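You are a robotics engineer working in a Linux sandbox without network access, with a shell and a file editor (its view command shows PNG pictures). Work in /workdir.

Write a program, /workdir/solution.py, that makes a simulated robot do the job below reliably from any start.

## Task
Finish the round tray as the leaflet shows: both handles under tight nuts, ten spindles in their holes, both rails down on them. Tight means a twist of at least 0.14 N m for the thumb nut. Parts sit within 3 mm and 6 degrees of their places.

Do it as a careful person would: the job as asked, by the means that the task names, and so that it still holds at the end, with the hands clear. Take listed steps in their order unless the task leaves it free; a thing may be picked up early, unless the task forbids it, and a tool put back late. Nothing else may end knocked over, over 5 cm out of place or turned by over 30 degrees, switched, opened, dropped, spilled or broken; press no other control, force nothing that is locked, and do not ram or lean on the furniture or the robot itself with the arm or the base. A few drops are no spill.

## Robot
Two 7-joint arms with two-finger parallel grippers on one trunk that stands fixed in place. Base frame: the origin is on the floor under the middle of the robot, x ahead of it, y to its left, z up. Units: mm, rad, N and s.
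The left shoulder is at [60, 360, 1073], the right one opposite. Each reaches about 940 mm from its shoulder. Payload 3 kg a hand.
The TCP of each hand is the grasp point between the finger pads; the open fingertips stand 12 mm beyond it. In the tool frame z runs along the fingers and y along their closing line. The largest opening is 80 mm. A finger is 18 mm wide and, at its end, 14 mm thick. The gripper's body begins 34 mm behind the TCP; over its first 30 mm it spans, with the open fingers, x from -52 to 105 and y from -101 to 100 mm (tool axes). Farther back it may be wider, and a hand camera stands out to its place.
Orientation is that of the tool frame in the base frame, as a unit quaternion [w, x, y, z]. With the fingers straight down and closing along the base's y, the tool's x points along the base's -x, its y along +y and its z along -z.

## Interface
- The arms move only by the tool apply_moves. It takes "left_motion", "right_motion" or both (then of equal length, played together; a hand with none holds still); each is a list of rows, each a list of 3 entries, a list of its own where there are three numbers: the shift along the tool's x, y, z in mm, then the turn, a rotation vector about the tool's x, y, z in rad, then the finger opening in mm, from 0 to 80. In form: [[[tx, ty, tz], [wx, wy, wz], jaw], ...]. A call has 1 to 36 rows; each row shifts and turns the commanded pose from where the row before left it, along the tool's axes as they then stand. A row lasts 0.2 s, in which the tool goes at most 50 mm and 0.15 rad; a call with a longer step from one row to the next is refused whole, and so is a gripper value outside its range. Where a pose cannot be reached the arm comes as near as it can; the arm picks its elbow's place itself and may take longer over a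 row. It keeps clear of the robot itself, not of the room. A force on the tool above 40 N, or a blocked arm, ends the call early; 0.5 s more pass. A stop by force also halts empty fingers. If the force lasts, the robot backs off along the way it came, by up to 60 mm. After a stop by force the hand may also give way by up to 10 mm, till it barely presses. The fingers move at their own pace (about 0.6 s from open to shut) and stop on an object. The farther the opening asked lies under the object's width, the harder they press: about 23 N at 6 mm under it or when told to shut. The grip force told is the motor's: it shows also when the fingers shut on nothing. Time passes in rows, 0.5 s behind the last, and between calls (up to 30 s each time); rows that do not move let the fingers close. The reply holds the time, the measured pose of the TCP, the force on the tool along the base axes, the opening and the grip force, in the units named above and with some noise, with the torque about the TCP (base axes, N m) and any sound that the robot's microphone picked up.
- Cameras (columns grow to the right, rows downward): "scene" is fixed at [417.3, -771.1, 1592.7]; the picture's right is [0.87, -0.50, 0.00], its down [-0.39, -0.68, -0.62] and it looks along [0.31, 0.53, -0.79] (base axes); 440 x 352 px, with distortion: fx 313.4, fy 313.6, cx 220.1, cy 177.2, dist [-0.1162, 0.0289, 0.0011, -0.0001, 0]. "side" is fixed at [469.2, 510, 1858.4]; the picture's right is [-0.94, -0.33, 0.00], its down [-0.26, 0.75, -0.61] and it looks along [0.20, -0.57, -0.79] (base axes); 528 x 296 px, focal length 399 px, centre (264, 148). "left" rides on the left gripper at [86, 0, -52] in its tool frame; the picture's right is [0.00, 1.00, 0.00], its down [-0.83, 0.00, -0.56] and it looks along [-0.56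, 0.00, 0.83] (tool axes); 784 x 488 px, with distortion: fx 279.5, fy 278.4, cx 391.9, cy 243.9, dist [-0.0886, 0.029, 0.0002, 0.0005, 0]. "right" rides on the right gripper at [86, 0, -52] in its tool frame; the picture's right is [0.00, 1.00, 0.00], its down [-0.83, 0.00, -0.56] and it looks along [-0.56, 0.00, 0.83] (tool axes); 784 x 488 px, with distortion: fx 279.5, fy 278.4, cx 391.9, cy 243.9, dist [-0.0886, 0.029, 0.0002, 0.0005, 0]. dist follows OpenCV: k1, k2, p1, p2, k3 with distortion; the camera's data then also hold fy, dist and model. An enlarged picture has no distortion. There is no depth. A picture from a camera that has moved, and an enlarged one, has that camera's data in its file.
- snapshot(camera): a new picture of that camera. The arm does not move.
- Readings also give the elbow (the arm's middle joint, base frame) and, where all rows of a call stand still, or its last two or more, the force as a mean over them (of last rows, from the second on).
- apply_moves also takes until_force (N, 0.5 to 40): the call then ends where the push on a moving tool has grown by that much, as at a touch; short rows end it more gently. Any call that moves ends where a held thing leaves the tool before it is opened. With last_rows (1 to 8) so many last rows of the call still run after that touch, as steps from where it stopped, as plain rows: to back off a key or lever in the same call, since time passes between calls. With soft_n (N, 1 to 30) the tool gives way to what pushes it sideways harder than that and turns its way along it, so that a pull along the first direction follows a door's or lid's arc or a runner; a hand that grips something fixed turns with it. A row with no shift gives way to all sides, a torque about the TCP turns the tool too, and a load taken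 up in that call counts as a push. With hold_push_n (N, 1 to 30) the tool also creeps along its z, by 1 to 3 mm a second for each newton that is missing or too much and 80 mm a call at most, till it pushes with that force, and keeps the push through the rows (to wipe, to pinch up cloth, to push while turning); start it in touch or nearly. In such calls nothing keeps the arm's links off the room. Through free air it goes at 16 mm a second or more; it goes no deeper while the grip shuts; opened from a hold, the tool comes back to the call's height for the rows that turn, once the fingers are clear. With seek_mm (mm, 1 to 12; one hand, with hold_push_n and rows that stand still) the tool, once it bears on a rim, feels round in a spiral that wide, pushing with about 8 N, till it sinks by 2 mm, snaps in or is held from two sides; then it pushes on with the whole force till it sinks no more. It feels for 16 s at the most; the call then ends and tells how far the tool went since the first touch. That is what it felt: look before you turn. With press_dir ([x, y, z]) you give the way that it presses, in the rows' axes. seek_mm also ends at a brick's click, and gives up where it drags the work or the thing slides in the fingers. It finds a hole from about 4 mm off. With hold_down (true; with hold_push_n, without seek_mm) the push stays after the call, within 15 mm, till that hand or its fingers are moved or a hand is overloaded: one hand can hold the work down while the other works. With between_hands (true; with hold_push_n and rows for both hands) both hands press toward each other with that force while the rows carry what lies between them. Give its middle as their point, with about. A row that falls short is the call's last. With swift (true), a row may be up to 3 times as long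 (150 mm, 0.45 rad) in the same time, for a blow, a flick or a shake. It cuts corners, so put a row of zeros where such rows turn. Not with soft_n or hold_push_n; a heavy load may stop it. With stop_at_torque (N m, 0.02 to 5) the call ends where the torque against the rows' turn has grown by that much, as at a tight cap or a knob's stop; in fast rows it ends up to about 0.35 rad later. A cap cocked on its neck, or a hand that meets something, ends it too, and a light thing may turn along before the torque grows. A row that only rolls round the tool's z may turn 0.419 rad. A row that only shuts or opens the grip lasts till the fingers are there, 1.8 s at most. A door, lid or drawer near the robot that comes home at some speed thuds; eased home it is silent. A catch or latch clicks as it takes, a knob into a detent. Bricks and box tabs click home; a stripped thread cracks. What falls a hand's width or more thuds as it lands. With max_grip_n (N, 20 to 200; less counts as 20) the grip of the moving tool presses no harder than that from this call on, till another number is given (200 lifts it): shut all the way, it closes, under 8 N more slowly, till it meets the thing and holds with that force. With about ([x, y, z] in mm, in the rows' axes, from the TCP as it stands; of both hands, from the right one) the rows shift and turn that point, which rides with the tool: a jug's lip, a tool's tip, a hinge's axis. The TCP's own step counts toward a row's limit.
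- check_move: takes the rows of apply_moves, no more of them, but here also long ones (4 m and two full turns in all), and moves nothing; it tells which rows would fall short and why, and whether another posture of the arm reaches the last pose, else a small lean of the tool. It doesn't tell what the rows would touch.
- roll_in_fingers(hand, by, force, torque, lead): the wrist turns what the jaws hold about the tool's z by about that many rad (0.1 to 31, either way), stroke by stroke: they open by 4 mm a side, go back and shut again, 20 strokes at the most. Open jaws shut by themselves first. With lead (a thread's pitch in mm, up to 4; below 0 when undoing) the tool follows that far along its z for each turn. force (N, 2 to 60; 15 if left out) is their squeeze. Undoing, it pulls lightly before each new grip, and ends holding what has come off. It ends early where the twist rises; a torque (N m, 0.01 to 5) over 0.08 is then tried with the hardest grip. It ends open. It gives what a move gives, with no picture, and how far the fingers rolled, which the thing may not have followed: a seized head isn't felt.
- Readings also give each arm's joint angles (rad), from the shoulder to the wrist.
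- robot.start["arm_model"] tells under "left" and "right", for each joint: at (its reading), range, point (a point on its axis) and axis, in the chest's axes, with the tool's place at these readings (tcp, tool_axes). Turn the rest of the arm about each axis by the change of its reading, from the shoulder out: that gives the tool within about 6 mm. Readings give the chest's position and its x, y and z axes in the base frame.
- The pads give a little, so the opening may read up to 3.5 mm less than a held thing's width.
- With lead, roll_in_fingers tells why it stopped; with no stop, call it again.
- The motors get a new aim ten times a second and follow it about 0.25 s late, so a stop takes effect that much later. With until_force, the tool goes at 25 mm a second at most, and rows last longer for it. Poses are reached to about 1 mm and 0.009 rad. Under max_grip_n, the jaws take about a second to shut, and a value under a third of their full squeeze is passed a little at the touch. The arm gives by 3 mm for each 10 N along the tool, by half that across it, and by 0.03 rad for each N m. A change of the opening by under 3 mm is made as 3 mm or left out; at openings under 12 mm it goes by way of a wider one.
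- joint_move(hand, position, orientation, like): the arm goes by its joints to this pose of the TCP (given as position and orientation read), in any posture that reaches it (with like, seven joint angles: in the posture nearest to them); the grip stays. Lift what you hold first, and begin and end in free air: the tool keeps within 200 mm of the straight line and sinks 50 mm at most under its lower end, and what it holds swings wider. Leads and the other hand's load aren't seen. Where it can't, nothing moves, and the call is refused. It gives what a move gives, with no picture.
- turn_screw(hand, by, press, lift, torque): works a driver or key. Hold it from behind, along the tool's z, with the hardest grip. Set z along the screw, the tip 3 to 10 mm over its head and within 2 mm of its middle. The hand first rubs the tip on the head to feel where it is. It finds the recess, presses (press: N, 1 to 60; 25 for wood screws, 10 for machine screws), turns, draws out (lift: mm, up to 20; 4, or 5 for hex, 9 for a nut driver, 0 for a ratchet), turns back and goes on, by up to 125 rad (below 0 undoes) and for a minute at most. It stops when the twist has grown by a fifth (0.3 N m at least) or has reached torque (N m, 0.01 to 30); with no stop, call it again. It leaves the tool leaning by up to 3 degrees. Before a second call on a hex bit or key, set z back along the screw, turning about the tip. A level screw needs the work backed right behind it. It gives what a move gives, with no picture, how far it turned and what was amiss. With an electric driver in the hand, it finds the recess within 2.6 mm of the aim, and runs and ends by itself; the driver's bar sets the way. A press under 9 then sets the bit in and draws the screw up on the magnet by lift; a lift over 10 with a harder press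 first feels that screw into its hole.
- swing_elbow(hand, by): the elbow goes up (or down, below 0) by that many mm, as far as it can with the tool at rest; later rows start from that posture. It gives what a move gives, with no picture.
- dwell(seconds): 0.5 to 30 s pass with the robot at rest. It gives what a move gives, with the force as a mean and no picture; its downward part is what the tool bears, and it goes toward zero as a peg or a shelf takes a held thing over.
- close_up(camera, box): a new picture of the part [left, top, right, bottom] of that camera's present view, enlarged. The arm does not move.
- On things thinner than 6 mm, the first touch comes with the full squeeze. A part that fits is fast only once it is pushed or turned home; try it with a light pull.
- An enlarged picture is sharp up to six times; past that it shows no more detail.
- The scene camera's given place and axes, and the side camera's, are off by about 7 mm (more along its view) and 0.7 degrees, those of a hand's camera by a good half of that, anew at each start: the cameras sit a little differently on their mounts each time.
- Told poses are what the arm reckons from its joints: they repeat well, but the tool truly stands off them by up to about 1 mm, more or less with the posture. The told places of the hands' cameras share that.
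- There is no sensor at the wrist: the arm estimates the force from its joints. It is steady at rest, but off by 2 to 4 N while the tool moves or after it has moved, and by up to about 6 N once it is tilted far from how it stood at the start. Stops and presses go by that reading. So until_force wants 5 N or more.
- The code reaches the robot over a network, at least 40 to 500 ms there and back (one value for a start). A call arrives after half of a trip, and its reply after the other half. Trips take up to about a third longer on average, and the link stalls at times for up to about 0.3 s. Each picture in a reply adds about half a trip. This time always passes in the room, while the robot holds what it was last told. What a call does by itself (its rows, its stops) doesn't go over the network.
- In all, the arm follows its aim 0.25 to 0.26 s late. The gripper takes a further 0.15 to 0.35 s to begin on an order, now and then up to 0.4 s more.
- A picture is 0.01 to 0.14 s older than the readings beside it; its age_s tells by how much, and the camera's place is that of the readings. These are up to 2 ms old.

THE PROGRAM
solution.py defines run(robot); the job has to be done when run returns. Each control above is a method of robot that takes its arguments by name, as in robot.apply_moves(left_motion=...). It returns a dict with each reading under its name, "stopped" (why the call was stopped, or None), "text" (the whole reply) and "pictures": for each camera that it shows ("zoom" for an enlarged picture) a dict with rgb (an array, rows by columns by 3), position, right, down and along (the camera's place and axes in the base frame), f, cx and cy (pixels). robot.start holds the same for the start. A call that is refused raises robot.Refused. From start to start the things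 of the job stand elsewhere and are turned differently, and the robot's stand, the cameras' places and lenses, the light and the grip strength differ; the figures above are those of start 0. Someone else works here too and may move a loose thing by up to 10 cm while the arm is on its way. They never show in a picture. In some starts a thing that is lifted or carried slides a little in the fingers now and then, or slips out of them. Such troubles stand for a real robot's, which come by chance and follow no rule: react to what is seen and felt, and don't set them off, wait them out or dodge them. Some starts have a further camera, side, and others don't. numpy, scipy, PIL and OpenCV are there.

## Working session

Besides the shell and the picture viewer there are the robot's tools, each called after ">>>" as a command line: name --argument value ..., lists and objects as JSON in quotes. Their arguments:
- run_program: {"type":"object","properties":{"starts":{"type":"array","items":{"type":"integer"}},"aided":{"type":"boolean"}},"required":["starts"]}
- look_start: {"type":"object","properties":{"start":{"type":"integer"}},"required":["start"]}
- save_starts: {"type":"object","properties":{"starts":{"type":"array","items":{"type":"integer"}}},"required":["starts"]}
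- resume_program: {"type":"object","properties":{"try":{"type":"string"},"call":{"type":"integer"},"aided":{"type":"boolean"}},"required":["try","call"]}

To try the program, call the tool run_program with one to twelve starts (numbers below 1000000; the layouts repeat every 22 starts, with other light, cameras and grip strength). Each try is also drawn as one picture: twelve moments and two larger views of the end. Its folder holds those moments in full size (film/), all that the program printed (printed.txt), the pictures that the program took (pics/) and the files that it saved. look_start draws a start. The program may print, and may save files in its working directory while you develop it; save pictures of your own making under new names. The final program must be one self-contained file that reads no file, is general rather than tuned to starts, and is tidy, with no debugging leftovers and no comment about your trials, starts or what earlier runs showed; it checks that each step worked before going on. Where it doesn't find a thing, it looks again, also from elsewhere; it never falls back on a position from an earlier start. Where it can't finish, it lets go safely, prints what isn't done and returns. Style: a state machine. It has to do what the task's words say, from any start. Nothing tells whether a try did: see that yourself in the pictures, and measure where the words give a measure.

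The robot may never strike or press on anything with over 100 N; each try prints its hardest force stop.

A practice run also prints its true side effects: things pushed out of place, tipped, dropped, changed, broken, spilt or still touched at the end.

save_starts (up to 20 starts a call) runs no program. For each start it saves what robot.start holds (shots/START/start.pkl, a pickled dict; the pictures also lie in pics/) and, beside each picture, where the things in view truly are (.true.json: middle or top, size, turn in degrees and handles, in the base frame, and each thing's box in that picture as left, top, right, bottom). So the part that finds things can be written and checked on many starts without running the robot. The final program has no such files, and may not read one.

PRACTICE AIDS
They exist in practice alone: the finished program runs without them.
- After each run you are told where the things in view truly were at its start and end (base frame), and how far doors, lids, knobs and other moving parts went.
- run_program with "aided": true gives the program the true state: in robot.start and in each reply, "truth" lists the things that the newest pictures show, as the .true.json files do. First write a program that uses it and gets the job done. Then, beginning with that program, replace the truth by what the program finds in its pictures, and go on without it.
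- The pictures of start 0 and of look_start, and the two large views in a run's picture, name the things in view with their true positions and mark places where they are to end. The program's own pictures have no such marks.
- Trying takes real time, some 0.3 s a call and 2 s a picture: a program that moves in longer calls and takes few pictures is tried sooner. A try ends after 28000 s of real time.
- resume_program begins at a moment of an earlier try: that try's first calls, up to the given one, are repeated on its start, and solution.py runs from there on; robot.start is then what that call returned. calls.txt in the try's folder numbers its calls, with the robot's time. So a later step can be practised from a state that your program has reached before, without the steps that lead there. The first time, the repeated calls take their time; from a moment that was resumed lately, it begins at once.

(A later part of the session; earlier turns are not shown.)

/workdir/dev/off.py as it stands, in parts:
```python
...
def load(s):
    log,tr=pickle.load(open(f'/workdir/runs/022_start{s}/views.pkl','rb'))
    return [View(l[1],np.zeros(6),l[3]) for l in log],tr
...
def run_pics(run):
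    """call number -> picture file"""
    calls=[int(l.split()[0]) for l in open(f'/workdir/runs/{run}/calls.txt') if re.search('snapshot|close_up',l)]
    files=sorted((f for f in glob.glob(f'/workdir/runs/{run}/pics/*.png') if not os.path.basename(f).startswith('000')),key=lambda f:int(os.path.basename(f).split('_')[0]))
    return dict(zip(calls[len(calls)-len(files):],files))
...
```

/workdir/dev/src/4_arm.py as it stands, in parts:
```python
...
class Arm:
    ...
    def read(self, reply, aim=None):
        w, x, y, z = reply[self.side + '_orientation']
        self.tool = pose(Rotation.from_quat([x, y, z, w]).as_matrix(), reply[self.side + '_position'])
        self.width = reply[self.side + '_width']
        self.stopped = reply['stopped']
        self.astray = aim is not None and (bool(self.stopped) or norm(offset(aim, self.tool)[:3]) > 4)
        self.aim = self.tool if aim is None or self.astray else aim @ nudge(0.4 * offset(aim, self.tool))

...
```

```bash
cd /workdir; for s in 32 31; do echo "--- $s"; grep -E "DROP|GIVEUP|plan |fallen .* zoom|unseen|STOP|Trace|== (SET_DOWN|SLIDE|LEAVE|INSPECT)" runs/041_start$s/debug.txt | grep -v "w15 .*cost 0\.[0-9]" | cut -c1-210 | grep -vE "STOP.*(grown|touch|push on)" ; done | head -150
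```

```text
--- 32
   plan handle cost 0.5 w9 [ 752. -601.  755.] y-0.04 [0. 0.] -> left handle [ 762. -136.  786.] y3.19 [0. 0.]
DROP left handle 0.02 [ 754. -526.  831.]
   unseen 
   plan handle cost 0.4 w9 [ 753. -572.  755.] y0.09 [0. 0.] -> left handle [ 762. -136.  787.] y3.19 [0. 0.]
  #73 t157 apply n18 [ 762.5 -137.6  786.8] y3.19 [0.   0.01] f [ 0.2 -0.1  0.2] w 9.5 g37 STOP stopped in row 10 (right hand): the force on the tool changed by as much as was asked; the commanded pose now lies
   plan handle cost 0.1 w9 [ 750. -646.  755.] y-0.04 [0. 0.] -> right handle [ 773. -380.  786.] y0.05 [0. 0.]
  #96 t197 apply n18 [ 772.7 -379.9  787.3] y0.05 [ 0.01 -0.  ] f [1.9 0.4 1.4] w 9.5 g36 STOP stopped in row 14 (right hand): the force on the tool changed by as much as was asked; the commanded pose now lies 
   plan nut cost 0.2 w19 [652. -39. 746.] y0.00 [-0. -0.] -> near left nut [ 704. -139.  787.] y0.31 [-0.  0.]
  #121 t234 apply n18 [ 703.1 -140.   785.6] y0.31 [-0.01  0.  ] f [-0.1 -1.3  0.1] w 19.0 g35 STOP stopped in row 9 (right hand): the force on the tool changed by as much as was asked; the commanded pose now l
   plan nut cost 0.2 w19 [652.  11. 746.] y3.14 [-0.  0.] -> near right nut [ 715. -383.  787.] y0.31 [-0.  0.]
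DROP near right nut 0.36 [ 678. -151.  833.]
   unseen 
   plan nut cost 4.1 w19 [ 671. -113.  737.] y2.09 [ 0.09 -0.16] -> near right nut [ 716. -383.  787.] y0.31 [-0.17 -0.06]
  #169 t322 apply n18 [ 715.5 -383.2  785.6] y0.31 [-0.17 -0.06] f [ 0.7 -0.2  0.4] w 18.8 g36 STOP stopped in row 9 (right hand): the force on the tool changed by as much as was asked; the commanded pose now l
== SLIDE_TRAY call 176 t328 cpu24 far left nut try0
   plan nut cost 0.2 w19 [652.  61. 746.] y3.14 [-0.  0.] -> far left nut [ 744. -136.  787.] y2.86 [0. 0.]
DROP far left nut 0.59 [721. -87. 833.]
   unseen 
   plan nut cost 0.1 w19 [698. -34. 758.] y1.05 [0. 0.] -> far left nut [ 744. -136.  786.] y2.86 [-0.  0.]
  #237 t438 apply n5 [ 743.9 -135.2  791.1] y2.86 [-0.04  0.01] f [-0.3  0.5  0.9] w 18.5 g36 STOP stopped in row 5 (right hand): the force on the tool changed by as much as was asked; the commanded pose now li
  #246 t447 apply n18 [ 745.  -136.4  785.7] y2.86 [-0.03  0.01] f [-0.3 -0.5  1.4] w 18.5 g36 STOP stopped in row 8 (right hand): the force on the tool changed by as much as was asked; the commanded pose now l
   plan nut cost 0.1 w19 [652. 111. 746.] y3.40 [0. 0.] -> far right nut [ 739. -380.  787.] y2.86 [0. 0.]
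  #272 t485 apply n18 [ 739.5 -380.1  791. ] y2.86 [ 0.01 -0.  ] f [-0.9  0.3 -0.6] w 18.8 g36 STOP stopped in row 8 (right hand): the force on the tool changed by as much as was asked; the commanded pose now l
  #281 t496 apply n18 [ 737.8 -379.6  786.5] y2.86 [ 0.01 -0.  ] f [0.9 0.2 0.4] w 18.5 g36 STOP stopped in row 12 (right hand): the force on the tool changed by as much as was asked; the commanded pose now lie
   plan spindle cost 1.4 w15 [760.  36. 770.] y0.52 [0.1  0.06] -> far spindle 1 [ 791. -351.  789.] y1.55 [0.   0.12]
== SLIDE_HOLDER call 296 t517 cpu29 far spindle 1 try1
  #310 t546 apply n18 [ 791.3 -350.9  789.3] y1.54 [0.   0.12] f [0.2 0.  1.6] w 15.1 g36 STOP stopped in row 11 (right hand): the force on the tool changed by as much as was asked; the commanded pose now lies 
   unseen 
   plan spindle cost 3.1 w15 [760. 100. 770.] y0.52 [0.26 0.15] -> far spindle 2 [ 817. -308.  788.] y1.55 [0.01 0.3 ]
  #344 t604 apply n18 [ 817.  -308.4  789.4] y1.54 [0.01 0.3 ] f [ 0.5 -1.3  0.3] w 15.1 g36 STOP stopped in row 14 (right hand): the force on the tool changed by as much as was asked; the commanded pose now li
   plan spindle cost 1.4 w15 [759.  35. 770.] y0.52 [0.1  0.06] -> far spindle 3 [ 827. -259.  789.] y1.81 [-0.03  0.12]
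  #370 t644 apply n18 [ 827.1 -259.6  789.1] y1.80 [-0.04  0.13] f [0.2 0.1 0.4] w 15.1 g36 STOP stopped in row 12 (right hand): the force on the tool changed by as much as was asked; the commanded pose now lie
   plan spindle cost 0.9 w15 [705. 100. 770.] y0.79 [0.04 0.04] -> far spindle 4 [ 819. -210.  789.] y1.55 [0.   0.06]
DROP far spindle 4 0.20 [744.  -4. 863.]
     fallen spindle zoom 0.63 [719.5  57.7 769.6] tilt 0
   unseen s[720.  57. 769.][16. 16. 56.]
   plan spindle cost 0.0 w15 [759. -29. 770.] y2.09 [0. 0.] -> far spindle 4 [ 820. -210.  789.] y1.81 [0. 0.]
  #442 t758 apply n18 [ 819.4 -209.7  789.1] y1.80 [0.   0.01] f [0.5 0.5 0.4] w 15.1 g36 STOP stopped in row 13 (right hand): the force on the tool changed by as much as was asked; the commanded pose now lies 
   plan spindle cost 0.0 w15 [650. 101. 770.] y2.09 [-0.  0.] -> far spindle 5 [ 796. -167.  789.] y1.81 [-0. -0.]
DROP far spindle 5 0.01 [702.   4. 863.]
     fallen spindle zoom 0.76 [686.6   7.6 749.8] tilt 90
     fallen spindle zoom 0.79 [719.5  57.6 769.9] tilt 0
   unseen 
   plan spindle cost 17.6 w15 [686.  12. 757.] y1.61 [-0.    0.03] -> stage t92 [ 680. -256.  776.] y3.14 [ 0. -0.]
== SET_DOWN call 504 t856 cpu48 far spindle 5 try2
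  #508 t869 apply n17 [ 679.7 -256.2  777.1] y3.14 [-0.  0.] f [0.6 0.1 1. ] w 14.3 g36 STOP stopped in row 13 (right hand): the force on the tool changed by as much as was asked; the commanded pose now lies on
     fallen rail zoom 0.84 [ 755.4 -495.4  736.1] tilt 1
     fallen spindle zoom 0.80 [ 684.4 -255.4  768.6] tilt 91
   unseen 
   plan spindle cost 6.8 w15 [ 672. -255.  778.] y3.14 [ 0.84 -0.  ] -> far spindle 5 [ 791. -159.  789.] y-1.07 [ 0.34 -0.63]
  #564 t990 apply n18 [ 791.3 -159.2  789.9] y-1.07 [ 0.34 -0.62] f [-0.6  0.   2.3] w 14.6 g36 STOP stopped in row 9 (right hand): the force on the tool changed by as much as was asked; the commanded pose now 
   plan rail cost 0.6 w20 [ 782. -478.  745.] y2.93 [0.   0.01] -> far rail [ 825. -286.  809.] y1.37 [0. 0.]
== SLIDE_TRAY call 595 t1038 cpu76 near spindle 1 try0
   plan spindle cost 0.3 w15 [719.  58. 782.] y4.07 [ 0. -0.] -> near spindle 1 [ 647. -167.  789.] y1.85 [ 0. -0.]
DROP near spindle 1 -0.05 [720.  58. 852.]
     fallen spindle zoom 0.85 [718.7  58.3 769.5] tilt 0
   unseen 
   plan spindle cost 0.4 w15 [719.  58. 782.] y3.93 [-0. -0.] -> near spindle 1 [ 648. -167.  788.] y1.84 [ 0. -0.]
  #668 t1167 apply n18 [ 647.7 -168.1  789.5] y1.85 [0.01 0.  ] f [0.1 0.  0.8] w 14.8 g36 STOP stopped in row 10 (right hand): the force on the tool changed by as much as was asked; the commanded pose now lies
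   plan spindle cost 0.0 w15 [704. -29. 770.] y2.09 [ 0. -0.] -> near spindle 2 [ 623. -210.  789.] y1.84 [-0.  0.]
  #694 t1204 apply n18 [ 622.6 -210.4  788.8] y1.85 [0.   0.01] f [0.2 0.5 0.8] w 15.1 g36 STOP stopped in row 13 (right hand): the force on the tool changed by as much as was asked; the commanded pose now lies
   plan spindle cost 0.0 w15 [595. 101. 770.] y2.09 [-0.  0.] -> near spindle 3 [ 615. -259.  789.] y1.59 [0. 0.]
  #720 t1243 apply n18 [ 615.1 -259.3  789.4] y1.58 [-0.01  0.  ] f [ 0.9 -0.2  0.2] w 15.1 g36 STOP stopped in row 12 (right hand): the force on the tool changed by as much as was asked; the commanded pose now
   plan spindle cost 0.0 w15 [649. -28. 770.] y2.10 [-0. -0.] -> near spindle 4 [ 624. -308.  789.] y1.58 [0. 0.]
DROP near spindle 4 -0.20 [648. -28. 838.]
   unseen 
   plan spindle cost 0.0 w15 [648. -28. 770.] y2.09 [-0.  0.] -> near spindle 4 [ 624. -308.  789.] y1.58 [0. 0.]
  #767 t1321 apply n18 [ 624.4 -308.1  789.4] y1.59 [0.   0.01] f [ 0.6 -0.6  1.2] w 15.1 g36 STOP stopped in row 12 (right hand): the force on the tool changed by as much as was asked; the commanded pose now l
   plan spindle cost 3.5 w15 [705.  36. 770.] y0.52 [0.31 0.18] -> near spindle 5 [ 650. -351.  789.] y1.59 [-0.01  0.36]
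== SLIDE_HOLDER call 782 t1341 cpu92 near spindle 5 try1
  #795 t1369 apply n18 [ 650.3 -350.7  789. ] y1.59 [-0.    0.37] f [ 0.5 -0.3  1. ] w 15.1 g36 STOP stopped in row 8 (right hand): the force on the tool changed by as much as was asked; the commanded pose now 
   plan rail cost 0.2 w20 [ 755. -527.  744.] y-0.04 [-0.  0.] -> near rail [ 615. -259.  810.] y1.59 [0. 0.]
DROP near rail -0.14 [ 754. -527.  818.]
   unseen 
   plan rail cost 0.2 w20 [ 755. -526.  744.] y-0.05 [-0.  0.] -> near rail [ 615. -259.  810.] y1.59 [0. 0.]
== INSPECT call 846 t1454 cpu96 near rail try0
== LEAVE call 855 t1472 cpu98 near rail try0
--- 31
   plan handle cost 0.5 w9 [ 772. -600.  755.] y0.10 [-0.  0.] -> left handle [ 749. -133.  787.] y3.13 [0. 0.]
DROP left handle 0.20 [ 766. -483.  831.]
     fallen handle zoom 0.87 [ 767.8 -525.1  762.4] tilt 0
   unseen r[ 760. -493.  736.][211.  57.  14.]
   plan handle cost 0.1 w9 [ 768. -525.  770.] y0.59 [-0.  0.] -> left handle [ 749. -133.  787.] y3.13 [0. 0.]
  #85 t172 apply n18 [ 749.3 -132.8  786.7] y3.13 [0.01 0.01] f [ 0.6  0.8 -0.3] w 9.6 g35 STOP stopped in row 12 (right hand): the force on the tool changed by as much as was asked; the commanded pose now lies
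   plan handle cost 0.1 w9 [ 777. -645.  755.] y0.11 [-0.  0.] -> right handle [ 746. -377.  787.] y-0.01 [-0.  0.]
  #108 t210 apply n18 [ 746.2 -376.8  786.5] y-0.02 [-0.   -0.01] f [1.9 0.1 0.3] w 9.6 g35 STOP stopped in row 14 (right hand): the force on the tool changed by as much as was asked; the commanded pose now lie
   plan nut cost 0.2 w19 [652. -39. 746.] y3.14 [0. 0.] -> near left nut [ 691. -132.  787.] y0.25 [-0.  0.]
DROP near left nut 0.77 [ 681. -108.  834.]
   unseen r[ 760. -493.  736.][211.  57.  14.]
   plan nut cost 1.6 w19 [ 652. -101.  737.] y-1.05 [-0.  0.] -> near left nut [ 691. -132.  787.] y0.25 [ 0. -0.]
     fallen nut zoom 0.81 [ 652.3 -101.   726.7] tilt 0
   unseen r[ 760. -493.  736.][211.  57.  14.]
   plan nut cost 2.2 w19 [ 654. -103.  738.] y2.16 [ 0. -0.] -> stage t0 [ 647. -256.  782.] y1.57 [0. 0.]
     fallen nut zoom 0.82 [ 652.3 -101.2  726.6] tilt 0
   unseen r[ 760. -493.  736.][211.  57.  14.]
   plan nut cost 5.1 w19 [ 652. -100.  739.] y2.02 [ 0.21 -0.43] -> stage t0 [ 647. -252.  782.] y1.57 [-0.   -0.48]
== SET_DOWN call 196 t399 cpu70 near left nut try4
     fallen nut zoom 0.92 [ 647.7 -253.3  766.4] tilt 0
   unseen r[ 760. -493.  736.][211.  57.  14.]
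   plan nut cost 0.9 w19 [ 648. -256.  778.] y1.78 [0. 0.] -> stage t0 [ 647. -257.  782.] y1.57 [0. 0.]
== SET_DOWN call 232 t477 cpu88 near left nut try5
     fallen nut zoom 0.88 [ 648.  -253.7  766.5] tilt 0
   unseen r[ 760. -493.  736.][211.  57.  14.]
   plan nut cost 0.9 w19 [ 649. -257.  778.] y1.76 [0. 0.] -> stage t0 [ 647. -257.  782.] y1.57 [0. 0.]
     fallen nut zoom 0.91 [ 647.8 -253.8  766.5] tilt 0
   unseen r[ 760. -493.  736.][211.  57.  14.]
   plan nut cost 0.9 w19 [ 650. -256.  778.] y2.32 [0. 0.] -> stage t0 [ 646. -256.  782.] y1.05 [0. 0.]
== SET_DOWN call 293 t607 cpu124 near left nut try7
     fallen nut zoom 0.90 [ 647.6 -253.1  766.7] tilt 0
   unseen r[ 760. -493.  736.][211.  57.  14.]
   plan nut cost 0.8 w19 [ 650. -255.  778.] y2.32 [0. 0.] -> stage t0 [ 646. -256.  782.] y1.05 [0. 0.]
== SET_DOWN call 329 t683 cpu141 near left nut try8
     fallen nut zoom 0.84 [ 647.9 -253.5  766.8] tilt 0
   unseen r[ 760. -493.  736.][211.  57.  14.]
   plan nut cost 0.8 w19 [ 647. -256.  778.] y1.25 [-0.  0.] -> stage t0 [ 646. -256.  782.] y1.05 [0. 0.]
     fallen nut zoom 0.91 [ 648.  -253.6  766.2] tilt 0
   unseen r[ 760. -493.  736.][211.  57.  14.]
   plan nut cost 1.1 w19 [ 650. -256.  778.] y2.29 [0. 0.] -> stage t0 [ 650. -255.  782.] y2.62 [0. 0.]
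== SET_DOWN call 390 t818 cpu178 near left nut try10
     fallen nut zoom 0.94 [ 648.3 -254.   766.5] tilt 0
   unseen r[ 760. -493.  736.][211.  57.  14.]
GIVEUP near left nut
   plan nut cost 0.9 w19 [ 651. -256.  778.] y2.41 [0. 0.] -> stage t0 [ 650. -255.  782.] y2.62 [0. 0.]
== SET_DOWN call 426 t891 cpu195 near right nut try1
     fallen nut zoom 0.90 [ 647.8 -253.8  766.6] tilt 0
   unseen r[ 760. -493.  736.][211.  57.  14.]
   plan nut cost 0.9 w19 [ 650. -256.  778.] y2.40 [0. 0.] -> stage t0 [ 650. -255.  782.] y2.62 [0. 0.]
== SET_DOWN call 462 t963 cpu213 near right nut try2
     fallen nut zoom 0.88 [ 648.1 -253.2  766.6] tilt 0
   unseen r[ 760. -493.  736.][211.  57.  14.]
   plan nut cost 0.9 w19 [ 650. -255.  778.] y2.45 [0. 0.] -> stage t0 [ 650. -255.  782.] y2.62 [0. 0.]
== SET_DOWN call 498 t1034 cpu231 near right nut try3
     fallen nut zoom 0.91 [ 647.4 -253.1  766.6] tilt 0
   unseen r[ 760. -493.  736.][211.  57.  14.]
   plan nut cost 0.9 w19 [ 649. -255.  778.] y2.30 [0. 0.] -> stage t0 [ 650. -255.  782.] y2.62 [0. 0.]
== SET_DOWN call 534 t1105 cpu248 near right nut try4
     fallen nut zoom 0.82 [ 647.9 -253.8  766.8] tilt 0
   unseen r[ 760. -493.  736.][211.  57.  14.]
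   plan nut cost 0.8 w19 [ 650. -256.  778.] y2.41 [0. 0.] -> stage t0 [ 650. -255.  782.] y2.62 [0. 0.]
== SET_DOWN call 570 t1180 cpu268 near right nut try5
     fallen nut zoom 0.92 [ 647.9 -253.3  766.6] tilt 0
   unseen r[ 760. -493.  736.][211.  57.  14.]
   plan nut cost 0.9 w19 [ 650. -256.  778.] y2.30 [0. 0.] -> stage t0 [ 650. -255.  782.] y2.62 [0. 0.]
== SET_DOWN call 606 t1256 cpu290 near right nut try6
     fallen nut zoom 0.92 [ 648.2 -253.3  766.4] tilt 0
   unseen r[ 760. -493.  736.][211.  57.  14.]
   plan nut cost 1.0 w19 [ 651. -255.  778.] y2.45 [0. 0.] -> stage t0 [ 650. -255.  782.] y2.62 [0. 0.]
== SET_DOWN call 642 t1330 cpu310 near right nut try7
     fallen nut zoom 0.87 [ 647.9 -253.2  766.8] tilt 0
```

```bash
cd /workdir; cat > dev/ev.sh <<'EOF'
#!/bin/bash
# events of a run: ev.sh RUN [from] [to]
awk -v a=${2:-0} -v b=${3:-99999} '/^== /{c=$4} {if(c>=a&&c<=b)print}' /workdir/runs/$1/debug.txt | grep -E "DROP|GIVEUP|plan |fallen .* zoom|unseen .|STOP|Trace|== (SET_DOWN|SLIDE|LEAVE|INSPECT|SEARCH)" | grep -vE "n1[78] .*as much as was asked" | sed -E 's/\. +/ /g; s/ +/ /g; s/STOP stopped in row [0-9]+ \(right hand\): /STOP /; s/ cpu[0-9]+//; s/the force on the tool changed by as much as was asked.*/touch/' | cut -c1-${4:-170}
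EOF
chmod +x dev/ev.sh; python3 - <<'EOF'
exec(open('/workdir/dev/off.py').read())
P=run_pics('041_start31'); ks=[k for k in P if 196<k<232 and 'zoom' in P[k]][:4]; print(ks)
cv2.imwrite('/tmp/a.png',np.hstack([cv2.resize(cv2.imread(P[k])[:,150:634],(330,330)) for k in ks]))
EOF
dev/ev.sh 041_start29 | head -120
```

```text
[215, 218, 221, 224]
== SEARCH call 19 t34 
 plan handle cost 0.4 w9 [ 764 -613 756.] y0.07 [0 0.] -> left handle [ 767 -148 786.] y3.10 [ 0 -0.]
== SEARCH call 39 t93 left handle try1
 plan handle cost 1.1 w9 [ 719 -637 773.] y0.09 [ 0 -0.] -> stage t0 [ 662 -266 803.] y1.57 [0 0.]
== SET_DOWN call 56 t134 left handle try2
 #60 t143 apply n16 [ 661.5 -265.5 807.2] y1.57 [ 0 -0.] f [-0.1 1.6 2 ] w 9.3 g25 STOP touch
== SEARCH call 63 t148 left handle try2
 plan handle cost 0.1 w9 [ 661 -266 787.] y1.57 [ 0 -0.] -> left handle [ 767 -148 786.] y3.10 [ 0 -0.]
 plan handle cost 0.1 w9 [ 767 -658 756.] y0.07 [ 0 -0.] -> right handle [ 757 -392 786.] y-0.04 [ 0 -0.]
DROP right handle -0.43 [ 768 -658 784.]
== SEARCH call 108 t238 right handle try1
 plan handle cost 0.1 w9 [ 768 -658 756.] y0.07 [-0 -0.] -> right handle [ 756 -392 786.] y-0.04 [ 0 -0.]
 plan nut cost 0.2 w19 [647 -35 746.] y-0.00 [-0 -0.] -> near left nut [ 709 -146 787.] y0.22 [-0 0.]
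DROP near left nut -0.09 [647 -35 824.]
== SEARCH call 152 t324 near left nut try1
 plan nut cost 0.2 w19 [647 -35 746.] y-0.00 [0 0.] -> near left nut [ 710 -146 787.] y0.22 [0 0.]
 plan nut cost 0.2 w19 [647 15 746.] y3.14 [0 0.] -> near right nut [ 699 -390 787.] y0.23 [ 0 -0.]
== SLIDE_TRAY call 212 t432 far left nut try0
== SLIDE_TRAY call 234 t475 far left nut try0
 plan nut cost 0.1 w19 [648 65 746.] y3.14 [0 0.] -> far left nut [ 753 -158 787.] y2.78 [-0 0.]
 plan nut cost 0.1 w19 [648 115 746.] y3.40 [0 0.] -> far right nut [ 729 -402 787.] y2.78 [ 0 -0.]
 #291 t576 apply n4 [646.6 114.6 832.4] y3.40 [0 0.] f [-0.3 2 -0.5] w 0.0 g19 STOP the held thing left the tool; the commanded pose is now the measured one ['heard: thud
DROP far right nut 0.32 [679 -86 833.]
== SEARCH call 295 t582 far right nut try1
 unseen n[651 200 730.][20 20 21.]
 plan nut cost 3.6 w19 [ 729 -407 787.] y1.98 [0.09 0.03] -> far right nut [ 729 -402 787.] y2.78 [ 0.28 -0.11]
== SEARCH call 306 t607 far right nut try2
 unseen n[651 200 730.][20 20 21.]
== SEARCH call 314 t624 far right nut try2
 plan nut cost 2.3 w19 [651 198 738.] y1.05 [0.12 0.21] -> far right nut [ 729 -401 787.] y3.04 [-0.24 0.02]
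== SEARCH call 364 t735 far right nut try3
 fallen nut zoom 0.80 [ 752.1 -407.8 770.6] tilt 90
 plan nut cost 9.6 w19 [ 748 -407 779.] y2.72 [ 0.41 -0.18] -> stage t14 [ 576 -264 778.] y0.00 [0.88 0 ]
== SET_DOWN call 392 t801 far right nut try4
 #396 t817 apply n16 [ 575 -264.1 778.7] y0.00 [0.89 0 ] f [ 1.2 1.5 -1.4] w 18.6 g25 STOP touch
== SEARCH call 399 t821 far right nut try4
 plan nut cost 0.1 w19 [ 581 -265 777.] y1.57 [ 0 -0.] -> far right nut [ 728 -401 786.] y2.78 [ 0 -0.]
 #417 t860 apply n3 [ 580.7 -263.6 832.8] y1.58 [ 0 -0.] f [-0.2 2.6 -0.6] w 0.0 g17 STOP the held thing left the tool; the commanded pose is now the measured one 
== SEARCH call 419 t862 far right nut try5
 fallen nut zoom 0.76 [ 639 -261.6 769.9] tilt 90
 plan nut cost 6.5 w19 [ 632 -262 778.] y3.17 [0.77 0.03] -> stage t0 [ 576 -264 777.] y0.00 [0.8 0 ]
== SET_DOWN call 448 t926 far right nut try6
== SEARCH call 455 t945 far right nut try6
 plan nut cost 0.1 w19 [ 585 -264 776.] y1.57 [ 0 -0.] -> far right nut [ 728 -401 786.] y2.78 [ 0 -0.]
 plan spindle cost 1.3 w15 [756 39 771.] y0.52 [0.1 0.06] -> far spindle 1 [ 783 -376 789.] y1.48 [0.01 0.12]
== SLIDE_HOLDER call 497 t1023 far spindle 1 try1
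== SEARCH call 518 t1061 far spindle 2 try0
 plan spindle cost 3.4 w15 [762 104 770.] y3.93 [0.25 0.25] -> far spindle 2 [ 813 -336 789.] y1.48 [-0.03 -0.36]
 plan spindle cost 1.5 w15 [761 40 770.] y0.52 [0.16 0.09] -> far spindle 3 [ 826 -288 789.] y1.74 [-0.03 0.18]
DROP far spindle 3 -0.54 [762 40 795.]
== SEARCH call 566 t1155 far spindle 3 try1
 plan spindle cost 1.5 w15 [761 39 771.] y0.79 [0.13 0.13] -> far spindle 3 [ 826 -288 789.] y1.74 [-0.03 0.18]
 plan spindle cost 1.0 w15 [707 104 770.] y3.40 [0.12 0.03] -> far spindle 4 [ 822 -238 789.] y1.74 [ 0.02 -0.12]
 plan spindle cost 0.1 w15 [761 -25 770.] y2.09 [ 0 -0.] -> far spindle 5 [ 801 -193 789.] y1.74 [-0 0.]
DROP far spindle 5 -0.14 [760 -25 846.]
== SEARCH call 639 t1285 far spindle 5 try1
 fallen spindle zoom 0.92 [690.4 -0.6 749.7] tilt 90
 unseen s[ 726 -194 728.][16 16 56.]
 plan spindle cost 16.7 w15 [703 -10 757.] y2.51 [-0.04 0.03] -> stage t87 [ 668 -274 777.] y0.00 [-0 0.]
== SET_DOWN call 668 t1343 far spindle 5 try2
 #672 t1357 apply n16 [ 668.4 -274.8 775.5] y-0.00 [0 0.] f [0.2 2.7 0.5] w 14.8 g25 STOP touch
== SEARCH call 675 t1362 far spindle 5 try2
 fallen spindle zoom 0.85 [ 683.8 -275.3 768.6] tilt 90
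 unseen s[ 726 -194 728.][16 16 56.]
 plan spindle cost 7.0 w15 [ 672 -275 778.] y3.13 [ 0.85 -0.01] -> far spindle 5 [ 797 -185 789.] y-1.14 [ 0.3 -0.65]
 plan rail cost 3.0 w20 [ 806 -493 744.] y2.86 [-0 0.] -> far rail [ 813 -336 810.] y1.13 [0 0.]
== SLIDE_TRAY call 758 t1518 near spindle 1 try0
== SLIDE_TRAY call 780 t1562 near spindle 1 try0
 plan spindle cost 0.0 w15 [656 106 770.] y2.09 [-0 0.] -> near spindle 1 [ 642 -178 789.] y1.82 [ 0 -0.]
 plan spindle cost 0.0 w15 [600 105 770.] y2.09 [-0 -0.] -> near spindle 2 [ 617 -221 788.] y1.82 [ 0 -0.]
 plan spindle cost 0.0 w15 [657 -24 771.] y2.10 [-0 -0.] -> near spindle 3 [ 607 -270 789.] y1.56 [ 0 -0.]
DROP near spindle 3 0.57 [ 619 -215 863.]
== SEARCH call 866 t1710 near spindle 3 try1
 unseen s[ 726 -194 728.][16 16 56.] s[ 594 -261 8.][16 16 56.]
 plan spindle cost 3.5 w15 [711 42 770.] y0.52 [0.31 0.18] -> near spindle 3 [ 607 -270 789.] y1.56 [0.01 0.36]
== SLIDE_HOLDER call 882 t1749 near spindle 3 try2
== SEARCH call 902 t1785 near spindle 4 try0
 unseen s[ 726 -194 728.][16 16 56.] s[ 594 -261 8.][16 16 56.]
== SEARCH call 911 t1805 near spindle 4 try0
 unseen s[ 726 -194 728.][16 16 56.] s[ 594 -261 8.][16 16 56.]
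== SEARCH call 919 t1826 near spindle 4 try0
 unseen s[ 726 -194 728.][16 16 56.] s[ 594 -261 8.][16 16 56.]
== SEARCH call 927 t1846 near spindle 4 try0
 unseen s[ 726 -194 728.][16 16 56.] s[ 594 -261 8.][16 16 56.]
== SEARCH call 935 t1867 near spindle 4 try0
 unseen s[ 726 -194 728.][16 16 56.] s[ 594 -261 8.][16 16 56.]
== SEARCH call 943 t1887 near spindle 4 try0
 fallen rail zoom 0.85 [ 761.7 -560.3 736.1] tilt 0
 unseen s[ 726 -194 728.][16 16 56.] s[ 594 -261 8.][16 16 56.]
== SEARCH call 963 t1940 near spindle 4 try0
 unseen s[ 726 -194 728.][16 16 56.] s[ 594 -261 8.][16 16 56.]
== SLIDE_TRAY call 971 t1962 near spindle 4 try0
== SEARCH call 993 t2014 near spindle 4 try0
 unseen s[ 726 -194 728.][16 16 56.] s[ 594 -261 8.][16 16 56.] r[ 793 -326 801.][211 57 14.]
== SEARCH call 1001 t2033 near spindle 4 try0
 unseen s[ 726 -194 728.][16 16 56.] s[ 594 -261 8.][16 16 56.] r[ 793 -326 801.][211 57 14.]
== SEARCH call 1009 t2054 near spindle 4 try0
 unseen s[ 726 -194 728.][16 16 56.] s[ 594 -261 8.][16 16 56.] r[ 793 -326 801.][211 57 14.]
== SEARCH call 1017 t2073 near spindle 4 try0
 unseen s[ 726 -194 728.][16 16 56.] s[ 594 -261 8.][16 16 56.] r[ 793 -326 801.][211 57 14.]
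== SEARCH call 1025 t2095 near spindle 4 try0
 unseen s[ 726 -194 728.][16 16 56.] s[ 594 -261 8.][16 16 56.] r[ 793 -326 801.][211 57 14.]
== SEARCH call 1033 t2115 near spindle 4 try0
 fallen rail zoom 0.86 [ 761.7 -560.3 735.9] tilt 0
 unseen s[ 726 -194 728.][16 16 56.] s[ 594 -261 8.][16 16 56.] r[ 793 -326 801.][211 57 14.]
== SEARCH call 1053 t2167 near spindle 4 try0
 unseen s[ 726 -194 728.][16 16 56.] s[ 594 -261 8.][16 16 56.] r[ 793 -326 801.][211 57 14.]
GIVEUP near spindle 4
== SLIDE_TRAY call 1061 t2189 near spindle 5 try0
== SEARCH call 1082 t2241 near spindle 5 try0
 unseen s[ 726 -194 728.][16 16 56.] s[ 594 -261 8.][16 16 56.]
== SEARCH call 1090 t2259 near spindle 5 try0
 unseen s[ 726 -194 728.][16 16 56.] s[ 594 -261 8.][16 16 56.]
== SEARCH call 1098 t2280 near spindle 5 try0
 unseen s[ 726 -194 728.][16 16 56.] s[ 594 -261 8.][16 16 56.]
== SEARCH call 1106 t2299 near spindle 5 try0
 unseen s[ 726 -194 728.][16 16 56.] s[ 594 -261 8.][16 16 56.]
== SEARCH call 1114 t2319 near spindle 5 try0
 unseen s[ 726 -194 728.][16 16 56.] s[ 594 -261 8.][16 16 56.]
== SEARCH call 1122 t2339 near spindle 5 try0
```

View /tmp/a.png

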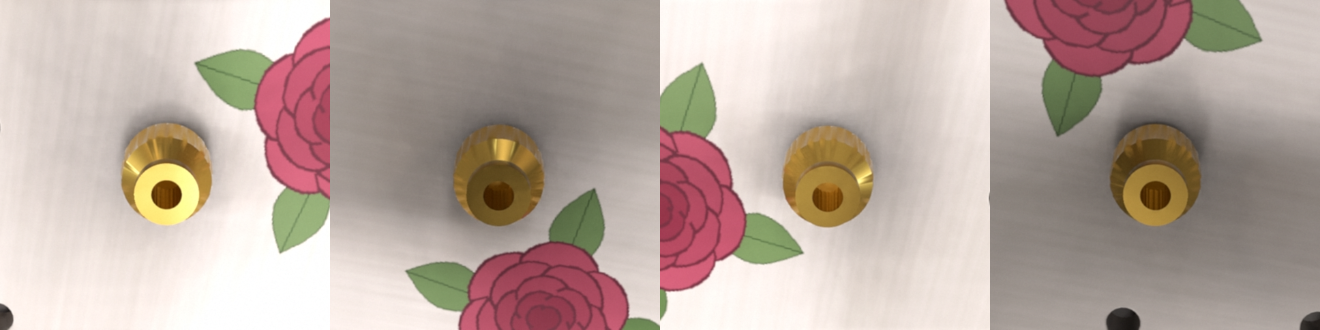

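```bash
cd /workdir; dev/ev.sh 041_start30 0 1300 150 | grep -v "cost 0\.[0-9] w1[59].* -> \(far\|near\)" | awk '!/== SEARCH/ || !s[$5 $6 $7 $8 $9]++' | uniq | head -100
```

```text
== SEARCH call 19 t31 
 plan handle cost 0.5 w9 [ 777 -609 754.] y-0.01 [-0 -0.] -> left handle [ 770 -150 785.] y3.11 [-0 0.]
DROP left handle 0.77 [ 772 -278 831.]
== SEARCH call 49 t105 left handle try1
 plan handle cost 0.1 w9 [ 772 -320 785.] y1.97 [ 0 -0.] -> left handle [ 772 -150 786.] y3.11 [ 0 -0.]
 plan handle cost 0.2 w9 [ 777 -654 754.] y-0.01 [-0 0.] -> right handle [ 764 -394 786.] y-0.04 [-0 -0.]
DROP near left nut 0.49 [ 685 -102 833.]
== SEARCH call 117 t234 near left nut try1
 fallen nut zoom 0.82 [ 675.4 -140.5 726.4] tilt 0
== SLIDE_TRAY call 189 t365 far left nut try0
== SEARCH call 211 t406 far left nut try0
== SEARCH call 245 t473 far right nut try0
== SEARCH call 254 t490 far right nut try0
== SEARCH call 262 t517 far right nut try0
== SEARCH call 270 t538 far right nut try0
== SEARCH call 290 t594 far right nut try0
== SEARCH call 298 t612 far right nut try0
== SEARCH call 306 t639 far right nut try0
== SLIDE_TRAY call 314 t659 far right nut try0
== SEARCH call 335 t715 far right nut try0
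 fallen nut zoom 0.64 [ 675.4 -140.5 726.3] tilt 0
 plan nut cost 2.1 w19 [ 672 -137 737.] y-0.80 [ 0.17 -0.17] -> stage t0 [ 658 -309 780.] y1.57 [0 0.24]
== SET_DOWN call 364 t783 far right nut try1
== SEARCH call 371 t802 far right nut try1
 fallen rail zoom 0.78 [ 778 -501.5 735.3] tilt 1
 fallen nut zoom 0.61 [ 658 -303.9 766.5] tilt 0
== SLIDE_TRAY call 404 t878 far right nut try1
== SEARCH call 426 t925 far right nut try1
 fallen nut zoom 0.68 [ 588.5 -308.4 766.1] tilt 0
 plan nut cost 0.7 w19 [ 588 -311 778.] y1.49 [-0 0.] -> stage t0 [ 586 -313 781.] y1.57 [0 0.]
== SET_DOWN call 454 t995 far right nut try2
== SEARCH call 461 t1008 far right nut try2
 fallen nut zoom 0.57 [ 585.7 -309.8 766.9] tilt 0
== SEARCH call 494 t1069 far right nut try2
== SEARCH call 502 t1085 far right nut try2
 fallen nut zoom 0.69 [ 585.9 -309.8 766.1] tilt 0
 plan nut cost 0.7 w19 [ 586 -313 778.] y1.60 [0 0.] -> stage t0 [ 585 -313 781.] y1.57 [0 0.]
== SEARCH call 526 t1156 far right nut try3
 fallen nut zoom 0.56 [ 585.8 -309.9 766.4] tilt 0
== SEARCH call 571 t1236 far right nut try3
 fallen nut zoom 0.57 [ 585.7 -310.1 766.8] tilt 0
== SEARCH call 591 t1289 far right nut try3
 fallen nut zoom 0.56 [ 585.7 -310.5 766.8] tilt 0
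== SEARCH call 635 t1366 far right nut try3
 fallen nut zoom 0.63 [ 586 -310.7 767 ] tilt 0
== SEARCH call 659 t1422 far right nut try4
 fallen nut zoom 0.62 [ 585.8 -310.7 766.9] tilt 0
 plan nut cost 0.7 w19 [ 584 -313 778.] y0.91 [0 0.] -> stage t0 [ 585 -312 781.] y1.05 [0 0.]
== SEARCH call 684 t1479 far right nut try5
 fallen nut zoom 0.57 [ 585.8 -310.8 766.5] tilt 0
== SEARCH call 717 t1541 far right nut try5
== SEARCH call 725 t1562 far right nut try5
== SLIDE_TRAY call 733 t1582 far right nut try5
== SEARCH call 754 t1637 far right nut try5
== SEARCH call 762 t1654 far right nut try5
 fallen rail zoom 0.79 [ 777.6 -502.1 735.3] tilt 0
 fallen nut zoom 0.66 [ 652.3 -304.9 766.1] tilt 0
== SEARCH call 822 t1783 far right nut try6
 fallen rail zoom 0.74 [ 777.4 -502 735.3] tilt 1
 fallen nut zoom 0.65 [ 652.1 -304.9 766.7] tilt 0
 plan nut cost 0.7 w19 [ 654 -307 778.] y2.15 [-0 0.] -> stage t0 [ 654 -306 781.] y2.09 [0 0.]
== SEARCH call 860 t1885 far right nut try7
 fallen nut zoom 0.65 [ 652 -304.7 766.2] tilt 0
 unseen r[ 779 -500 736.][211 57 14.]
 plan nut cost 0.9 w19 [ 650 -307 778.] y0.93 [-0 0.] -> stage t0 [ 651 -305 781.] y0.52 [0 0.]
== SEARCH call 897 t1981 far right nut try8
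 fallen rail zoom 0.75 [ 777.8 -501.8 735.5] tilt 0
 fallen nut zoom 0.69 [ 651.9 -304.4 766.2] tilt 0
 plan nut cost 0.9 w19 [ 655 -306 778.] y2.73 [0 0.] -> stage t0 [ 656 -303 781.] y3.14 [0 0.]
== SET_DOWN call 938 t2086 far right nut try9
== SEARCH call 945 t2100 far right nut try9
 fallen rail zoom 0.78 [ 777.9 -501.5 735.2] tilt 1
 fallen nut zoom 0.71 [ 653.7 -303.2 765.9] tilt 0
== SLIDE_TRAY call 978 t2176 far right nut try9
== SEARCH call 1000 t2227 far right nut try9
 fallen nut zoom 0.56 [ 590.1 -308.5 766.1] tilt 0
== SEARCH call 1056 t2323 far right nut try9
== SEARCH call 1064 t2340 far right nut try9
 fallen nut zoom 0.64 [ 590 -308.4 766.1] tilt 0
 plan nut cost 0.8 w19 [ 587 -309 778.] y0.30 [0 0.] -> stage t0 [ 591 -309 781.] y3.14 [0 0.]
== SEARCH call 1088 t2410 far right nut try10
 fallen nut zoom 0.63 [ 590 -308.7 766.3] tilt 0
GIVEUP far right nut
 plan nut cost 0.9 w19 [ 593 -310 778.] y2.88 [0 0.] -> stage t0 [ 777 -572 750.] y1.57 [0 0.]
== SET_DOWN call 1118 t2479 far spindle 1 try1
== SEARCH call 1125 t2496 far spindle 1 try1
 plan spindle cost 1.2 w15 [760 28 770.] y0.53 [0.1 0.06] -> far spindle 1 [ 795 -406 788.] y1.55 [0 0.12]
== SLIDE_HOLDER call 1141 t2530 far spindle 1 try2
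DROP far spindle 1 0.00 [691 -81 856.]
== SEARCH call 1150 t2548 far spindle 1 try2
 fallen spindle zoom 0.67 [623.6 -8 749.2] tilt 90
 unseen s[623 -8 749.][16 16 56.]
 plan spindle cost 3.1 w15 [761 97 770.] y0.52 [0.26 0.15] -> far spindle 1 [ 798 -405 788.] y1.55 [0.01 0.3 ]
 plan spindle cost 1.5 w15 [764 32 770.] y0.78 [0.13 0.13] -> far spindle 2 [ 821 -363 788.] y1.55 [0 0.18]
```

View /workdir/runs/041_start30/film.png

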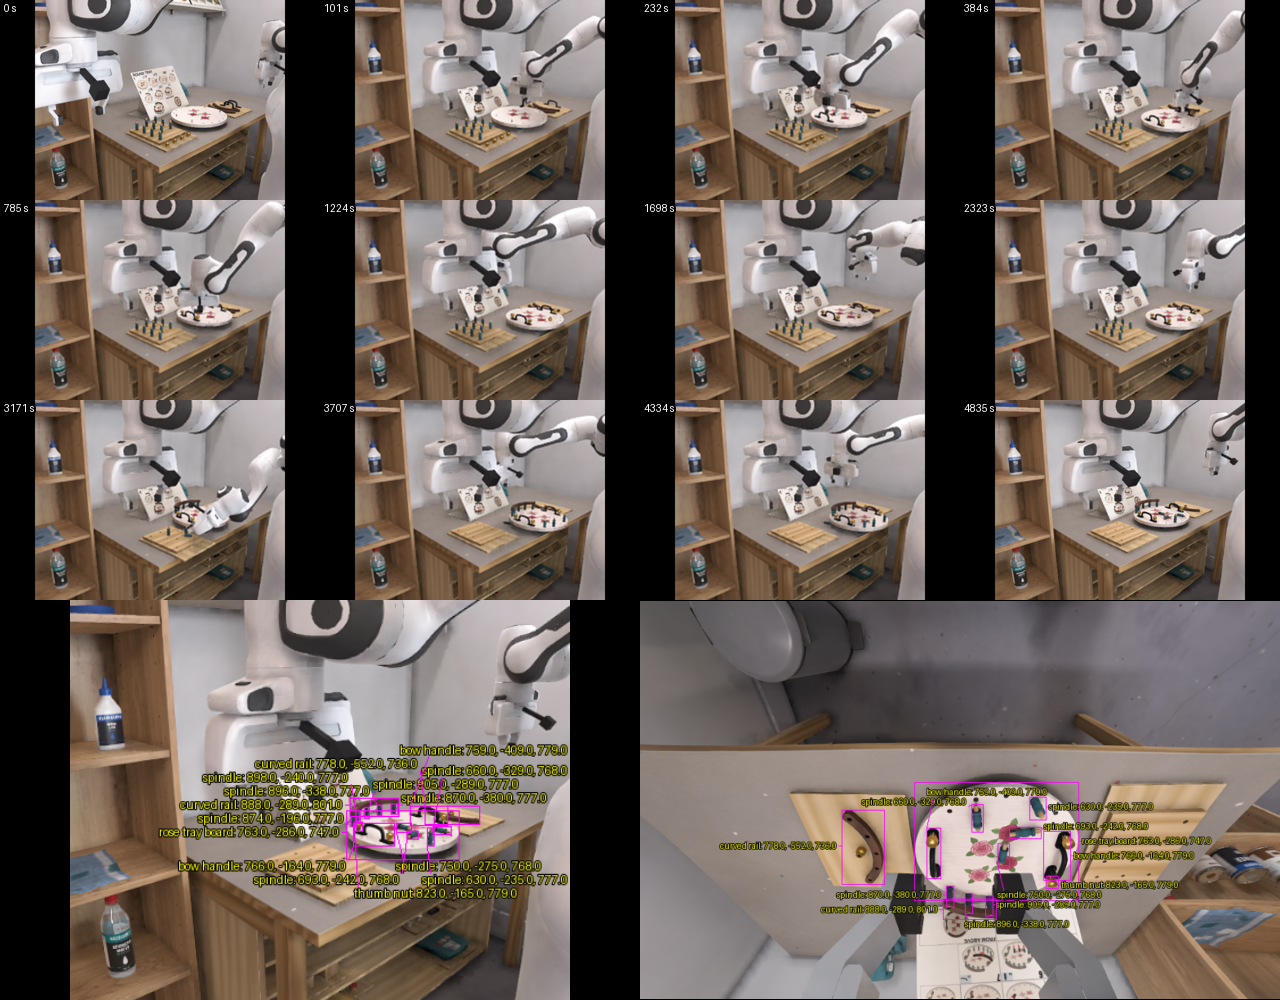

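```bash
cd /workdir; dev/ev.sh 041_start30 1150 9999 150 | grep -v "cost 0\.[0-9] w1[59].* -> \(far\|near\)" | awk '!/== SEARCH/ || !s[$6 $7 $8 $9]++' | awk '!/unseen/ || !u[$0]++' | grep -v "fallen rail\|fallen nut" | head -90; python3 - <<'EOF'
import json,glob
for f in glob.glob('/workdir/shots/1/*.true.json')+glob.glob('/workdir/shots/1/pics/*.true.json'):
    t=json.load(open(f)); t=t if isinstance(t,list) else t.get('things',t)
    print([x for x in t if 'tray' in x['name']]); break
EOF
```

```text
== SEARCH call 1150 t2548 far spindle 1 try2
 fallen spindle zoom 0.67 [623.6 -8 749.2] tilt 90
 unseen s[623 -8 749.][16 16 56.]
 plan spindle cost 3.1 w15 [761 97 770.] y0.52 [0.26 0.15] -> far spindle 1 [ 798 -405 788.] y1.55 [0.01 0.3 ]
 plan spindle cost 1.5 w15 [764 32 770.] y0.78 [0.13 0.13] -> far spindle 2 [ 821 -363 788.] y1.55 [0 0.18]
DROP far spindle 3 0.27 [757 -69 863.]
== SEARCH call 1328 t2825 far spindle 3 try1
 fallen spindle zoom 0.67 [623.7 -8 749 ] tilt 90
 unseen s[ 781 -196 728.][16 16 56.] s[623 -8 749.][16 16 56.]
 plan rail cost 3.2 w20 [ 827 -492 743.] y2.78 [0 0.] -> far rail [ 822 -364 809.] y1.20 [0 0.]
== SLIDE_TRAY call 1449 t3024 near spindle 1 try0
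DROP near spindle 1 0.05 [622 -25 855.]
== SEARCH call 1484 t3092 near spindle 1 try1
 fallen spindle zoom 0.84 [633.1 -23.8 749.2] tilt 90
 unseen s[ 779 -191 728.][16 16 56.] s[117 172 54.][16 16 56.]
 plan spindle cost 8.6 w15 [622 -31 758.] y3.73 [0.77 0.51] -> near spindle 4 [ 617 -316 789.] y1.48 [0.06 0.64]
 plan spindle cost 3.6 w15 [710 30 770.] y0.52 [0.31 0.18] -> near spindle 2 [ 624 -210 788.] y2.01 [-0.15 0.33]
== SLIDE_HOLDER call 1588 t3254 near spindle 2 try1
== SEARCH call 1608 t3288 near spindle 3 try0
 unseen s[ 779 -191 728.][16 16 56.] s[117 172 54.][16 16 56.] r[ 879 -281 801.][211 57 14.]
== SLIDE_TRAY call 1713 t3523 near spindle 3 try0
 fallen spindle zoom 0.63 [ 776.8 -184 727.8] tilt 87
 unseen s[ 776 -183 728.][16 16 56.] s[117 172 54.][16 16 56.]
 fallen spindle zoom 0.59 [ 776.6 -184 728 ] tilt 89
 fallen spindle zoom 0.58 [ 776.8 -183.7 728.1] tilt 90
GIVEUP near spindle 3
== SLIDE_TRAY call 1887 t3890 near spindle 5 try0
== SEARCH call 1909 t3932 near spindle 5 try0
 unseen s[ 776 -183 728.][16 16 56.] s[117 172 54.][16 16 56.] r[ 875 -284 801.][211 57 14.]
== SLIDE_TRAY call 1977 t4104 near spindle 5 try0
 fallen spindle zoom 0.58 [ 776.6 -184 727.3] tilt 86
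 fallen spindle zoom 0.72 [ 776.6 -183.8 727.6] tilt 89
 unseen s[117 172 54.][16 16 56.]
 plan spindle cost 21.9 w15 [ 791 -178 737.] y3.51 [-0.13 -0.05] -> stage t91 [ 646 -313 776.] y0.00 [0.16 0 ]
== SET_DOWN call 2123 t4408 near spindle 5 try1
== SEARCH call 2130 t4429 near spindle 5 try1
 fallen spindle zoom 0.68 [ 660.3 -313.2 767.8] tilt 90
 fallen spindle zoom 0.64 [ 601.1 -284.9 767.8] tilt 89
 unseen s[ 660 -313 768.][16 16 56.] s[ 573 -374 768.][16 16 56.] s[ 601 -285 768.][16 16 56.] s[117 172 54.][16 16 56.]
== SLIDE_TRAY call 2183 t4516 near spindle 1 try0
== SEARCH call 2205 t4558 near spindle 1 try0
 fallen spindle zoom 0.65 [ 693.2 -242.6 767.9] tilt 89
 fallen spindle zoom 0.69 [ 750.8 -273.6 767.6] tilt 90
 fallen spindle zoom 0.69 [ 750.9 -273.4 767.8] tilt 90
 unseen s[ 751 -273 768.][16 16 56.] s[ 660 -329 768.][16 16 56.] s[ 693 -242 768.][16 16 56.] s[117 172 54.][16 16 56.]
 fallen spindle zoom 0.68 [ 660.2 -329.9 768 ] tilt 90
 fallen spindle zoom 0.79 [ 751 -273.5 767.5] tilt 90
 unseen s[ 660 -329 768.][16 16 56.] s[ 693 -242 768.][16 16 56.] s[117 172 54.][16 16 56.]
 plan spindle cost 7.2 w15 [ 741 -273 777.] y3.09 [ 0.61 -0.03] -> near spindle 3 [ 615 -294 786.] y1.29 [0.26 0.92]
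== LEAVE call 2365 t4811 near spindle 3 try0
[{'name': 'rose tray board', 'centre': [765.0, -265.0, 747.0], 'size': [320.0, 320.0, 54.0], 'yaw': -90.0, 'tilt': 0, 'foot_top_z': [720.0, 774.0], 'box': [202, 120, 299, 195]}]
```

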